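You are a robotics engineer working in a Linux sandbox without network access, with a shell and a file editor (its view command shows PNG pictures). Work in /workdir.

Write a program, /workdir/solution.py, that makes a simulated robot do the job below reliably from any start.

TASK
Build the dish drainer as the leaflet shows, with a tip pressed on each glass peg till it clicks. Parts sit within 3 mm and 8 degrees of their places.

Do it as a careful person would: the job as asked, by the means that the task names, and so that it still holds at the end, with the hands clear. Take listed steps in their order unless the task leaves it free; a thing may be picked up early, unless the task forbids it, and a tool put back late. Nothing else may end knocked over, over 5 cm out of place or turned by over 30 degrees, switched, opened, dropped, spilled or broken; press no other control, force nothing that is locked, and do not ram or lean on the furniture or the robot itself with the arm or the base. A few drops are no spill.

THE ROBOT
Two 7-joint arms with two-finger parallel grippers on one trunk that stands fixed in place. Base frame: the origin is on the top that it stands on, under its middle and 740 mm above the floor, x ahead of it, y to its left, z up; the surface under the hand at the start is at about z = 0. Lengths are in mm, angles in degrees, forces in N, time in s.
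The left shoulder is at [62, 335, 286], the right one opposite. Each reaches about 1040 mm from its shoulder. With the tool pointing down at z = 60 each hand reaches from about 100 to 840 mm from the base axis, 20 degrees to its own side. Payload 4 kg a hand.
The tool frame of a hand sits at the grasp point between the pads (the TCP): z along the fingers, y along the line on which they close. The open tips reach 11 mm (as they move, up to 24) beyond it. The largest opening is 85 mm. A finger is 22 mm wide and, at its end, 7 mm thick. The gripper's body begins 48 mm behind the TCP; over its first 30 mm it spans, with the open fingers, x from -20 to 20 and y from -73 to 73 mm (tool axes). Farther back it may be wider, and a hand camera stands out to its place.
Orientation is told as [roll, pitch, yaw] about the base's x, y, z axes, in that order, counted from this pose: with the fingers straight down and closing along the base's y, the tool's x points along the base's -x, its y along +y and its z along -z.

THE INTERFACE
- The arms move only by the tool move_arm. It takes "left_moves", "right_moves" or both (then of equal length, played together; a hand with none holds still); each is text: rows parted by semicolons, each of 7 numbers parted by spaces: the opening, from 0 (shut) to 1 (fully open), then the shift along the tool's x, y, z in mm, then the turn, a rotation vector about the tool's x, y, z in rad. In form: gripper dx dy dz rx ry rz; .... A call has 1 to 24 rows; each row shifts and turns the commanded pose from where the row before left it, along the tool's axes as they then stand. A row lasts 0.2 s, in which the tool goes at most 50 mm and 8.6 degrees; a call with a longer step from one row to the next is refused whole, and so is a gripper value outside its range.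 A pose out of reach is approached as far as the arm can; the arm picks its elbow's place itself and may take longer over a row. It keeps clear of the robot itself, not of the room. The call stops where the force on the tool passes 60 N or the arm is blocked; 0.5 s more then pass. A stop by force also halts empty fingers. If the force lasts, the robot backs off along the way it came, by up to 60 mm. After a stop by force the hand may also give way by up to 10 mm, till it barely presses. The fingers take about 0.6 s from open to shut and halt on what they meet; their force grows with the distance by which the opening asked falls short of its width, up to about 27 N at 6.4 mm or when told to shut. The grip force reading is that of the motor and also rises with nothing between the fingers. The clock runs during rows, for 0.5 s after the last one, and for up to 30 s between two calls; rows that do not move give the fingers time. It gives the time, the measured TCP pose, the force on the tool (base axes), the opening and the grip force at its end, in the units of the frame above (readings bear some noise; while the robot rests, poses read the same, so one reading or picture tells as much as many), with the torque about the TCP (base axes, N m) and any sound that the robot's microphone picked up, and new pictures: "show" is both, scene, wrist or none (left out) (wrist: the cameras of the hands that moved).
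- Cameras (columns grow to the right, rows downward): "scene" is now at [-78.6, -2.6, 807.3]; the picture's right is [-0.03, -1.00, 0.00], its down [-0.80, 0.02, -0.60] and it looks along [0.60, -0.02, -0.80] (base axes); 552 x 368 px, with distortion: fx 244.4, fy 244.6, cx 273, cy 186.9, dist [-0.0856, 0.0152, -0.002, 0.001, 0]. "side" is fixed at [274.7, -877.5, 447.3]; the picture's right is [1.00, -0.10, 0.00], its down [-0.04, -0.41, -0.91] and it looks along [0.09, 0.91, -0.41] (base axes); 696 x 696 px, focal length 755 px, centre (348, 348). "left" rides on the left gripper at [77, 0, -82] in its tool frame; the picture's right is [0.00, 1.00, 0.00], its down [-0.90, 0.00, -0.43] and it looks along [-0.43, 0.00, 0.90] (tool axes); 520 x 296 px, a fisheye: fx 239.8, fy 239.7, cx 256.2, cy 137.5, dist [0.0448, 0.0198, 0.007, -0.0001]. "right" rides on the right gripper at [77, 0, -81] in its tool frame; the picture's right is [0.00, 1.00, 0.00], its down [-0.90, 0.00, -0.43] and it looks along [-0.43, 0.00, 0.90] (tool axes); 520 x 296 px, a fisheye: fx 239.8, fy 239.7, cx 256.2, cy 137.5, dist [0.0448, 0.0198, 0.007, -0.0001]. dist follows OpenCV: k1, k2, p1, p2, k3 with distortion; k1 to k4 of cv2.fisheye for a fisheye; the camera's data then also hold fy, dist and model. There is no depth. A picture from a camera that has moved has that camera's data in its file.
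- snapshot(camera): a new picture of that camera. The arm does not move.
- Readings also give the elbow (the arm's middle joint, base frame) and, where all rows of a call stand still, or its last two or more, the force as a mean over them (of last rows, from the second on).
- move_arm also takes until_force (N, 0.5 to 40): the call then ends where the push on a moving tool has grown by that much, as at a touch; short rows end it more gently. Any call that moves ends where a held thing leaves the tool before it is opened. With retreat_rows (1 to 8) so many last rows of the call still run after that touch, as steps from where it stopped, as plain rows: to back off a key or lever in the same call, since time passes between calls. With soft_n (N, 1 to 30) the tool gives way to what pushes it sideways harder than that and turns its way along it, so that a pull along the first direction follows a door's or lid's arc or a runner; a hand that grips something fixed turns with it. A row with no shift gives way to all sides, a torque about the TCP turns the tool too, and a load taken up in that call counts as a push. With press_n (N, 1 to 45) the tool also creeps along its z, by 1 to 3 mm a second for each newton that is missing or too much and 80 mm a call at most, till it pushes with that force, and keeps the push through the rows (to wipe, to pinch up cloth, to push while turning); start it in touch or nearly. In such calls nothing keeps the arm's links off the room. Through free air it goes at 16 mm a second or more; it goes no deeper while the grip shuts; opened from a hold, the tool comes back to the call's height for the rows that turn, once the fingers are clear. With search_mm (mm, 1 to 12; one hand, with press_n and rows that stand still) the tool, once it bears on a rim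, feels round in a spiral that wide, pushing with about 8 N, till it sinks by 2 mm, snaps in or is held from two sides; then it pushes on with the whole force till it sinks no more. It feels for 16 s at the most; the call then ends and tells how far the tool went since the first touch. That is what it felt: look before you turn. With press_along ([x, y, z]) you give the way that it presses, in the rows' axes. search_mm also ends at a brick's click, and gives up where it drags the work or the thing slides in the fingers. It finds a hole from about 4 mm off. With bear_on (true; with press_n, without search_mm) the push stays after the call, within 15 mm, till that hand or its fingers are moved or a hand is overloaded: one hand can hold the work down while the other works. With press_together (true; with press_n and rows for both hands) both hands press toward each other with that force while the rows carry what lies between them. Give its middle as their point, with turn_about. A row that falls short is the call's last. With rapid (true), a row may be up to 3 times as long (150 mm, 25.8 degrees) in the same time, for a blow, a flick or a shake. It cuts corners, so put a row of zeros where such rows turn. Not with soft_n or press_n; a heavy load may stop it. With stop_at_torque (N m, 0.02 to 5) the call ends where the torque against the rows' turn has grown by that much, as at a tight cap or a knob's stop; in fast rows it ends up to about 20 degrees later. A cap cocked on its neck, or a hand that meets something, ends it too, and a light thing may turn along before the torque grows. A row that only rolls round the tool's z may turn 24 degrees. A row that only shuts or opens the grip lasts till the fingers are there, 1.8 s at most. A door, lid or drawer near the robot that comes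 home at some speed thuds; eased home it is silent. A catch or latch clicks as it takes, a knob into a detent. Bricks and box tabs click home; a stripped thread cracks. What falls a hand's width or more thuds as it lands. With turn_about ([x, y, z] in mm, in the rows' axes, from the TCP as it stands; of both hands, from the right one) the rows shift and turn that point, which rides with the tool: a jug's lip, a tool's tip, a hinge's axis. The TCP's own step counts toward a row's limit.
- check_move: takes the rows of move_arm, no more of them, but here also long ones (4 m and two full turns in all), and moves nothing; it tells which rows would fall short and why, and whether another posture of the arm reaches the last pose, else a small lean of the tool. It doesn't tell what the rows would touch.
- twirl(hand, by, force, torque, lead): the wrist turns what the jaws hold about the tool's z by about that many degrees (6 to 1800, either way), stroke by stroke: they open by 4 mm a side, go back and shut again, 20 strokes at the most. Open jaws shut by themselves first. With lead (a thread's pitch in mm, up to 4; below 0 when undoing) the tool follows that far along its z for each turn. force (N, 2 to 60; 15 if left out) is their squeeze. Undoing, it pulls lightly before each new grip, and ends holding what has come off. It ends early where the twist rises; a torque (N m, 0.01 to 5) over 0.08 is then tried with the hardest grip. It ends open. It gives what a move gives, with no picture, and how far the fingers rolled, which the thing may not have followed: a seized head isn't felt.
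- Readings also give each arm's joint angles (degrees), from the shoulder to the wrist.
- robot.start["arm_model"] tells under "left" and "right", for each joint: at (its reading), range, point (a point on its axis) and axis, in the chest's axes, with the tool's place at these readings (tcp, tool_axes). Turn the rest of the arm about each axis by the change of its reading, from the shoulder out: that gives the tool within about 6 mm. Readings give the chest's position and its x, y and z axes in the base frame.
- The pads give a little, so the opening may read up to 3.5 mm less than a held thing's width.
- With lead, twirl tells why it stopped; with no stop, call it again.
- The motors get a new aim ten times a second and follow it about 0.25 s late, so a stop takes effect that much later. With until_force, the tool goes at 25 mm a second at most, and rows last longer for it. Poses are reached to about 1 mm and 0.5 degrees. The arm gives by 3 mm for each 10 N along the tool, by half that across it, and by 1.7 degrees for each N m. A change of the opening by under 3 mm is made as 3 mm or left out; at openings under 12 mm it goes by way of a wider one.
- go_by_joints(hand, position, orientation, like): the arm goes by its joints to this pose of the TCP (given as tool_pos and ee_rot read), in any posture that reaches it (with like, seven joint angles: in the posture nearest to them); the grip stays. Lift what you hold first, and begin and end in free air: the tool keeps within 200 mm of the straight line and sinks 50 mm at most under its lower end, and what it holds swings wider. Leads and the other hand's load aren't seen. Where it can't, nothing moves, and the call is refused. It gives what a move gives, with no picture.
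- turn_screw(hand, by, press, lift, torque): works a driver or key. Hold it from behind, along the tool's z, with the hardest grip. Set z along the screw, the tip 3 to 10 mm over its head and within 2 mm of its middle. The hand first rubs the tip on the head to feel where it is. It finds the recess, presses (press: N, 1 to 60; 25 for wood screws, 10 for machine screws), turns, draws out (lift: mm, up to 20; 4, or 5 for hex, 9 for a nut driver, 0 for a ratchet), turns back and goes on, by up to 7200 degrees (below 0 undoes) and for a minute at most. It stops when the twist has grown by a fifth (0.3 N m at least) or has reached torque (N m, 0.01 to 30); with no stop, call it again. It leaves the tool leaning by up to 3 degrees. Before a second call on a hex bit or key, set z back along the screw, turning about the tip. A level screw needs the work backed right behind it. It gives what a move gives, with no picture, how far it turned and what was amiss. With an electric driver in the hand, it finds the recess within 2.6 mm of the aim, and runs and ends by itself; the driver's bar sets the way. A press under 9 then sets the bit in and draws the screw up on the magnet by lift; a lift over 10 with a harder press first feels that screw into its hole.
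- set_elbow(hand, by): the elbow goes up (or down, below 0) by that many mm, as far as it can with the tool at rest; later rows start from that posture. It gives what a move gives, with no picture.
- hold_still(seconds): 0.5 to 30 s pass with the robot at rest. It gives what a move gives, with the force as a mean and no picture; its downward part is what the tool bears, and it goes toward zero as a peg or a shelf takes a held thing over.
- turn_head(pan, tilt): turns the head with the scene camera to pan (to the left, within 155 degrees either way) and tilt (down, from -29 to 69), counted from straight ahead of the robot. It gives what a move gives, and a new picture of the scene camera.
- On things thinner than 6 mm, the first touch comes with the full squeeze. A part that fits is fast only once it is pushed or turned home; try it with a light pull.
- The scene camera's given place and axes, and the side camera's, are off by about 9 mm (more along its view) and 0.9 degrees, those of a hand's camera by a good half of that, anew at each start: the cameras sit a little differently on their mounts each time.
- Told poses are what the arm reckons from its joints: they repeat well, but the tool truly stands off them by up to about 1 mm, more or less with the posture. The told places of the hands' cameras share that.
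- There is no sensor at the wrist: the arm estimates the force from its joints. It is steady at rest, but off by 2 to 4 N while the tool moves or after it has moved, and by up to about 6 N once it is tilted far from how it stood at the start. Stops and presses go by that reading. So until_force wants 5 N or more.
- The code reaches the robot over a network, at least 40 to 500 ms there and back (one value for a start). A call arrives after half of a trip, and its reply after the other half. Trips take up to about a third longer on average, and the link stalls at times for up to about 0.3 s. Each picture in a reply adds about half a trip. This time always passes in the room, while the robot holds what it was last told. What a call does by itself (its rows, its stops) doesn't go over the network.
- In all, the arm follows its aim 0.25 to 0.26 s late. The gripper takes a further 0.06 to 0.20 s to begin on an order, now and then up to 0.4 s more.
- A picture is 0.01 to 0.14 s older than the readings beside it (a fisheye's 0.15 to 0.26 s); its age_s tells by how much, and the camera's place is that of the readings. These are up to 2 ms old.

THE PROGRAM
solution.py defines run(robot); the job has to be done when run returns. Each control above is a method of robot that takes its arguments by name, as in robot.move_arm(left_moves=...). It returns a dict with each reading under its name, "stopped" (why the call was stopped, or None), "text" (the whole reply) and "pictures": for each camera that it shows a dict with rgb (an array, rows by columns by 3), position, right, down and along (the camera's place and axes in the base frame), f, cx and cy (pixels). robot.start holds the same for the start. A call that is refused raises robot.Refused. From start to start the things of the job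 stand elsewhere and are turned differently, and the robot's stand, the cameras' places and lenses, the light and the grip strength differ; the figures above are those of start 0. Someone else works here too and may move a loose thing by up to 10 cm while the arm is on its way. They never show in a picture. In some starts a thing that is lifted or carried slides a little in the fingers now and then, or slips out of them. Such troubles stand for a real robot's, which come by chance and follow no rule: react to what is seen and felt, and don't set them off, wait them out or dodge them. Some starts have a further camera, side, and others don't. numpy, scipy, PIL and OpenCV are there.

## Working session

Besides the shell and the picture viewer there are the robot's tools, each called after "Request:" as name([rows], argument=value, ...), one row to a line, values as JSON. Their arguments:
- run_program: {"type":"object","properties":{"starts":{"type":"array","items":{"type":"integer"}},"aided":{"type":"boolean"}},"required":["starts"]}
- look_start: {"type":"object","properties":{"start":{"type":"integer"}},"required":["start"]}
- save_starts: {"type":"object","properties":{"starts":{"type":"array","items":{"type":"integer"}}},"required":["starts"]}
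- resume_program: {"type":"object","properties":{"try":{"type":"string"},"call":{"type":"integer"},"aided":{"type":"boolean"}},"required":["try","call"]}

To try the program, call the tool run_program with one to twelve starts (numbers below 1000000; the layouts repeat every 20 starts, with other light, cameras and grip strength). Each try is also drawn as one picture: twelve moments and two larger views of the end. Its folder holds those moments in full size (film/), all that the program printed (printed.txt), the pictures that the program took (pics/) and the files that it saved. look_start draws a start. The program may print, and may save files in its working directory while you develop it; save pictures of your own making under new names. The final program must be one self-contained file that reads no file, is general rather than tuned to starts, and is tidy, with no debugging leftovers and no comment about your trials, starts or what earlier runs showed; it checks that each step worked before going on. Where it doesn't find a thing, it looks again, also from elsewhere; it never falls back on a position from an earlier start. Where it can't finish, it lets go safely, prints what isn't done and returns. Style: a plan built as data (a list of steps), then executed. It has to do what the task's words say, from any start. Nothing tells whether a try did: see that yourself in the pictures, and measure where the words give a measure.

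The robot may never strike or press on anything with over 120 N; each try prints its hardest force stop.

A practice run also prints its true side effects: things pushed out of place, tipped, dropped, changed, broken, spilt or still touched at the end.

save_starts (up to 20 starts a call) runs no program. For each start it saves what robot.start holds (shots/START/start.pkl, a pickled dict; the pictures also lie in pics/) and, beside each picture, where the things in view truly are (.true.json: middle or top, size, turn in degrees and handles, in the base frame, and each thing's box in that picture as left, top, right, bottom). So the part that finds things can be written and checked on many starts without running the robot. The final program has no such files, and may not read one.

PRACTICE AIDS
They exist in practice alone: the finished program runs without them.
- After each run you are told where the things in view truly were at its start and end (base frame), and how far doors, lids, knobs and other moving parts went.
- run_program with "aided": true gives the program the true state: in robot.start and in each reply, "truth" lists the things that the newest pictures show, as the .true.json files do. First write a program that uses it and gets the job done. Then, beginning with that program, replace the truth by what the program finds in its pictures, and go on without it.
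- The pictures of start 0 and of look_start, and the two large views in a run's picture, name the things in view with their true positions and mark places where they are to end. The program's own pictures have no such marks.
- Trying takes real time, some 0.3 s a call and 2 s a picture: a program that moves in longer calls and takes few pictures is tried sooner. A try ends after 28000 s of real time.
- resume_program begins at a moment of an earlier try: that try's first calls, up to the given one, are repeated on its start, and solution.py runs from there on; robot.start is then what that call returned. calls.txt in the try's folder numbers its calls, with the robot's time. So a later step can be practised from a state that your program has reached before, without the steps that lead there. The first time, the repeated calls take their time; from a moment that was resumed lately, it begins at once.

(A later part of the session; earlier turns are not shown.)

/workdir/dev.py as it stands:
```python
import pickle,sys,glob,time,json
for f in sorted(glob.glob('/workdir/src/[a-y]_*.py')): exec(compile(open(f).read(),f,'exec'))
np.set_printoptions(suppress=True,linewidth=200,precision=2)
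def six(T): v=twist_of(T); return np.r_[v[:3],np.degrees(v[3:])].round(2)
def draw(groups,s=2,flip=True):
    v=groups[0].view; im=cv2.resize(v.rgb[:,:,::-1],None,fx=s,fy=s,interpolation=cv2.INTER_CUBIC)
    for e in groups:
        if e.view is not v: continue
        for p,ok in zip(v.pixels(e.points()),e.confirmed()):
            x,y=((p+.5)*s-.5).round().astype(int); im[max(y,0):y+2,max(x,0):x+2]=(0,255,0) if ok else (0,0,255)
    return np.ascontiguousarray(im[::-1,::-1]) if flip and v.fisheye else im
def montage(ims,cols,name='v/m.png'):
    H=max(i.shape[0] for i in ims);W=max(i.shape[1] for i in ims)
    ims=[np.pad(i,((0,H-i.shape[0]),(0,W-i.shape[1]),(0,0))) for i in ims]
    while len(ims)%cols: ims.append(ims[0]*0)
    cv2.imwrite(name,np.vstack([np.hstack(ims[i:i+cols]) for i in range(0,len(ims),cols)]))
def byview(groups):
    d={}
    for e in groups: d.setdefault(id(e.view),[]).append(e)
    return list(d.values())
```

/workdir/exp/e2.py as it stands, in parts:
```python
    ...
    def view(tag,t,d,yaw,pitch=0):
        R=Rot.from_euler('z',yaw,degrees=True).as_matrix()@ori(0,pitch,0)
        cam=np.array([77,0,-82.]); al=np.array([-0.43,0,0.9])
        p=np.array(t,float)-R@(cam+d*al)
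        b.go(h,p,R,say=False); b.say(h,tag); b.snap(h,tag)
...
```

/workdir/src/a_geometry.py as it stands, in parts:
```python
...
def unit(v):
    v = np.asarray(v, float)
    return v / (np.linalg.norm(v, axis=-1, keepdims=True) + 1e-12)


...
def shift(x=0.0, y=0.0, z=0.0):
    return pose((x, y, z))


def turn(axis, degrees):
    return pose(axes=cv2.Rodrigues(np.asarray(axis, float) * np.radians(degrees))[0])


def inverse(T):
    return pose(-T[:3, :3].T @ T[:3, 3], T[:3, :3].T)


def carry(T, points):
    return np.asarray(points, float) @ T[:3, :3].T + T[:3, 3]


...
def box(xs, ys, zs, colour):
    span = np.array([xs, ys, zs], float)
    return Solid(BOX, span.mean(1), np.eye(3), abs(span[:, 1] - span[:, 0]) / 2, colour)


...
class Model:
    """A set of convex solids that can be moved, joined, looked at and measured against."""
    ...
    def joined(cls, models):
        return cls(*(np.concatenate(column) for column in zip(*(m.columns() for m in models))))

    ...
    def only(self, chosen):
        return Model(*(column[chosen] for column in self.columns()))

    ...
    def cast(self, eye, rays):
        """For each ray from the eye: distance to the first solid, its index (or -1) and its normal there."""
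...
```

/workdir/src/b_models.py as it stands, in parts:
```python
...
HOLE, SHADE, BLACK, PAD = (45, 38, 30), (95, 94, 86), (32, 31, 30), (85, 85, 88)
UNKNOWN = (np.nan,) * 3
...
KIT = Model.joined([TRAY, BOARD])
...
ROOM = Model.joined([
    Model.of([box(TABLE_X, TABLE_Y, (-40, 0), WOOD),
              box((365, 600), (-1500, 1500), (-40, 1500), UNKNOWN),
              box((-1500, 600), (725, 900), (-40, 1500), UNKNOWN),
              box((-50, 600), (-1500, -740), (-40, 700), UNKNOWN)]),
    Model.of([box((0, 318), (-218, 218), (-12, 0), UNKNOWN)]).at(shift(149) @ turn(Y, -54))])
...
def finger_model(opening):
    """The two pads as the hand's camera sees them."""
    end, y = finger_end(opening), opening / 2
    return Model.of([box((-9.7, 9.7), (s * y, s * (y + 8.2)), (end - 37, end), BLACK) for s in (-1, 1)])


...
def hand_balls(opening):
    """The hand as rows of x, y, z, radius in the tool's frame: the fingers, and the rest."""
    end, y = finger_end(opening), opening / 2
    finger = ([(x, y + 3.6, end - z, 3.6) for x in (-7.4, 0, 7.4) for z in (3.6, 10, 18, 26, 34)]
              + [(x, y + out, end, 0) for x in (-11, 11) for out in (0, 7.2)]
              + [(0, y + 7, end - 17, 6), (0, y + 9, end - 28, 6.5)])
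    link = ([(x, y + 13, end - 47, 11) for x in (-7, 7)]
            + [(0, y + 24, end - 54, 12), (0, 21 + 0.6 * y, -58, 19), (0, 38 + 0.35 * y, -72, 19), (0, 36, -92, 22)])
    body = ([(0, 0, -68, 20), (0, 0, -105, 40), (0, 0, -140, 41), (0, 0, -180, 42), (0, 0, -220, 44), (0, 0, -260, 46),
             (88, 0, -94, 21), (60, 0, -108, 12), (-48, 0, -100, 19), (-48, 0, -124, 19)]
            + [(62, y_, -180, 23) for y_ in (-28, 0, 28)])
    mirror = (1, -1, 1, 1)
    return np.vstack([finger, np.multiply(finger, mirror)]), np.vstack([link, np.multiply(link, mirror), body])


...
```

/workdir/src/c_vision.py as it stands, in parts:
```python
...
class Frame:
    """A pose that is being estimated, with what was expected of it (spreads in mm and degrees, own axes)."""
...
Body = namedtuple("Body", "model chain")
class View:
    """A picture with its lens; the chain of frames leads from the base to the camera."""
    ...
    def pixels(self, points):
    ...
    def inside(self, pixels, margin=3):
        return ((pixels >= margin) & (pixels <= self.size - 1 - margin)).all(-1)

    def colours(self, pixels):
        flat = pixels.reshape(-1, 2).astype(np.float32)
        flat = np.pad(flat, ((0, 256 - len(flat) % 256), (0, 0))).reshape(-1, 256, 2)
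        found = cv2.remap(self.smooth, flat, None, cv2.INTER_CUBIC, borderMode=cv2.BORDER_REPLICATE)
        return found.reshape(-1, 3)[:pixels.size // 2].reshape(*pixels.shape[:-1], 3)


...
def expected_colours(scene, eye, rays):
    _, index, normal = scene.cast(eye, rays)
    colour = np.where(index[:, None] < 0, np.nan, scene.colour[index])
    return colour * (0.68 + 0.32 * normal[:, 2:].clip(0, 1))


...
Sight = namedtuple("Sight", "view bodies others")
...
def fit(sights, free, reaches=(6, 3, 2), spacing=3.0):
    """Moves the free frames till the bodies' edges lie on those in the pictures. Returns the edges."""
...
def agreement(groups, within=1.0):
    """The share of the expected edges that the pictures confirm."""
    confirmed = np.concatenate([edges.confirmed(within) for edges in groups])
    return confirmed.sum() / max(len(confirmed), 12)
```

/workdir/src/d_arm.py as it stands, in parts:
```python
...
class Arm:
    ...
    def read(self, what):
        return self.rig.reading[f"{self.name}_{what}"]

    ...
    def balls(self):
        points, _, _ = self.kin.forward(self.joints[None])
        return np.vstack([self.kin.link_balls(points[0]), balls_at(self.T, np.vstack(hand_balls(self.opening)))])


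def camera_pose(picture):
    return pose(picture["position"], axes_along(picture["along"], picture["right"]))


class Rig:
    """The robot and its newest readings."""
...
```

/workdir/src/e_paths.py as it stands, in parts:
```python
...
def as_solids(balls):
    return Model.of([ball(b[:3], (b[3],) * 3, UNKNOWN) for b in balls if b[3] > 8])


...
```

```bash
cd /workdir; python3 - <<'EOF'
s=open('src/b_models.py').read()
s=s.replace("box((-9.7, 9.7), (s * y, s * (y + 8.2)), (end - 37, end), BLACK)","box((-10.8, 8.7), (s * y, s * (y + 7.6)), (end - 37, end), BLACK)")
s=s.replace("""              + [(0, y + 7, end - 17, 6), (0, y + 9, end - 28, 6.5)])""","""              + [(0, y + 7, end - 11, 5), (0, y + 8, end - 19, 6), (0, y + 9, end - 28, 6.5)])""")
s=s.replace("""            + [(0, y + 24, end - 54, 12), (0, 21 + 0.6 * y, -58, 19), (0, 38 + 0.35 * y, -72, 19), (0, 36, -92, 22)])""",
"""            + [(0, y + 22, end - 52, 12), (0, 21 + 0.6 * y, -58, 19), (0, 36 + 0.5 * y, -62, 16),
               (0, 49 + 0.12 * y, -66 - 0.5 * y, 14), (0, 30, -92, 20)])""")
s=s.replace("[(62, y_, -180, 23) for y_ in (-28, 0, 28)]","[(56, side, -164, 24) for side in (-28, 0, 28)]")
s=s.replace("""              box((-50, 600), (-1500, -740), (-40, 700), UNKNOWN)]),""","""              box((-50, 600), (-1500, -740), (-40, 700), UNKNOWN)]),""")
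open('src/b_models.py','w').write(s)
EOF
cat > t4.py <<'EOF'
exec(open('dev.py').read())
def kit_signs(rgb):
    rgb=rgb+8.0
    return np.stack([2*np.log(rgb[...,2]/rgb[...,0]).clip(-.7,.3),np.log(rgb.mean(-1)).clip(4.3,6)],-1).astype(np.float32)
def level_grid(xs,ys,z,step):
    return np.stack(np.meshgrid(np.arange(*xs,step),np.arange(*ys,step),[z],indexing='ij'),-1)[:,:,0].astype(float)
def match_kit(view,hiding,step=6):
    spots=level_grid((-210,150),(-460,460),20,step); sky=np.array([0,0,1e5])
    model=kit_signs(expected_colours(Model.joined([KIT,ROOM.only([0])]),sky,unit(spots-sky).reshape(-1,3)).reshape(spots.shape))
    best=(-1,None); eye=view.T[:3,3]
    for yaw in range(-30,31,3):
        area=level_grid((-150,900),(-1000,1000),20,step); pts=carry(turn(Z,yaw),area)
        px=view.pixels(pts); ok=view.inside(px)&(hiding.cast(eye,unit(pts-eye).reshape(-1,3))[1]<0).reshape(px.shape[:2])
        signs=kit_signs(view.colours(px)); signs=(signs-signs[ok].mean(0))*ok[...,None]
        sc=cv2.matchTemplate(signs,model-model.mean((0,1)),cv2.TM_CCORR)/np.sqrt((signs**2).sum()/ok.sum())/np.linalg.norm(model-model.mean((0,1)))/np.sqrt(model[...,0].size)
        i,j=np.unravel_index(sc.argmax(),sc.shape)
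        if sc[i,j]>best[0]: best=(sc[i,j],turn(Z,yaw)@shift(*(area[i,j]-spots[0,0])))
    return best
class FR:
    class Refused(Exception): pass
for s in range(20):
    r=FR(); r.start=pickle.load(open(f'shots/{s}/start.pkl','rb')); rig=Rig(r)
    T=[t for f in glob.glob(f'shots/{s}/pics/*.true.json') for t in json.load(open(f))['things'] if t['name']=='glass peg']
    kit0=shift(T[0]['centre'][0]-77.5,max(t['centre'][1] for t in T)+200)
    p=r.start['pictures']['scene']; v=View(p,[Frame(camera_pose(p),10,1)])
    hid=as_solids(np.vstack([a.balls() for a in rig.arms])); t=time.time()
    sc,K=match_kit(v,hid); t=time.time()-t
    kit=Frame(K,(20,20,15),(1,1,3))
    G=fit([Sight(v,[Body(KIT,[kit])],[Body(ROOM,[kit]),Body(hid,[])])],[kit],(6,4,2),2)
    print(s,round(sc,2),six(inverse(kit0)@K),six(inverse(kit0)@kit.T),round(agreement(G),2),round(t,1))
EOF
python3 t4.py
```

```text
0 0.87 [-1.5 14.   0.   0.   0.   0. ] [-2.97  7.77 10.54  1.05 -1.57  0.39] 0.86 3.6
1 0.82 [-7.5 -2.   0.   0.   0.   0. ] [-12.16  -3.37  20.98   0.34  -1.44   0.01] 0.8 2.7
2 0.77 [6.5 8.  0.  0.  0.  0. ] [ 12.67   0.47 -11.52   0.06  -2.35  -0.4 ] 0.79 3.6
3 0.75 [-5.56 -3.53  0.    0.    0.   -3.  ] [-2.94 -2.65 -0.68  0.97 -1.36 -0.47] 0.83 3.1
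4 0.84 [-19.5   0.    0.    0.    0.    0. ] [-19.12  -2.59   5.52  -0.06  -1.09  -0.17] 0.85 3.7
5 0.82 [-7.5 16.   0.   0.   0.   0. ] [-9.6  14.11 12.44  0.86 -1.13  0.72] 0.81 3.0
6 0.8 [-7.5 12.   0.   0.   0.   0. ] [-8.79  9.98 14.08  0.31 -1.22  0.14] 0.83 3.7
7 0.66 [-5.5  0.   0.   0.   0.   0. ] [-0.68  0.11 -0.6   0.45 -2.07  0.21] 0.79 3.9
8 0.8 [-7.5 22.   0.   0.   0.   0. ] [-4.62 16.15  1.86  0.88 -1.49  0.09] 0.84 3.8
9 0.82 [-7.5  4.   0.   0.   0.   0. ] [-3.51  2.45 -6.78  0.19 -1.    0.77] 0.78 4.4
10 0.78 [10.5 26.   0.   0.   0.   0. ] [ 9.8  17.67  9.71  1.15 -1.85  1.51] 0.82 4.0
11 0.71 [ 28.5 -10.    0.    0.    0.    0. ] [14.75 -1.28 33.74  0.68 -2.71  0.21] 0.8 3.0
12 0.79 [4.5 8.  0.  0.  0.  0. ] [ 4.86  4.42  4.91  0.71 -1.45  0.23] 0.79 4.4
13 0.87 [-7.5 -8.   0.   0.   0.   0. ] [-11.3   -7.25  12.51  -0.1   -1.26  -0.11] 0.83 4.8
14 0.7 [4.5 4.  0.  0.  0.  0. ] [ 9.32  1.55 -0.47  0.35 -1.44  0.62] 0.8 5.9
15 0.79 [-7.5 -8.   0.   0.   0.   0. ] [ 1.29 -6.5  -6.71 -0.83 -1.66 -0.55] 0.8 3.7
16 0.86 [-7.5  0.   0.   0.   0.   0. ] [-1.73  1.58  2.49  0.14 -1.54 -0.43] 0.84 3.6
17 0.82 [4.5 2.  0.  0.  0.  0. ] [-5.26 -5.62 21.02 -0.13 -1.93  0.34] 0.82 3.9
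18 0.67 [-28.27  21.69   0.     0.     0.    -3.  ] [-18.28  19.09 -12.96   1.09  -0.72   0.11] 0.84 2.7
19 0.76 [-13.5   4.    0.    0.    0.    0. ] [  0.64   3.37 -15.8    0.07  -1.55   0.61] 0.85 4.8
```

```bash
cd /workdir; cat > t5.py <<'EOF'
exec(open('dev.py').read())
ims=[]
for s in (1,3,7,9,11,14):
    st=pickle.load(open(f'shots/{s}/start.pkl','rb'))
    row=[]
    for c in('scene','left','right'):
        rgb=st['pictures'][c]['rgb']
        if c=='scene': rgb=rgb[60:356,16:536]
        f=cv2.GaussianBlur(rgb.astype(np.float32),(0,0),.6)+6
        sat=np.log(f[...,0]/f[...,2])
        row.append(np.vstack([rgb[:,:,::-1],cv2.applyColorMap(((sat+.2)/1.5*255).clip(0,255).astype(np.uint8),cv2.COLORMAP_TURBO)]))
    ims+=row
montage(ims[:9],3,'v/m.png'); montage(ims[9:],3,'v/m2.png')
EOF
python3 t5.py
```

```text
(no output)
```

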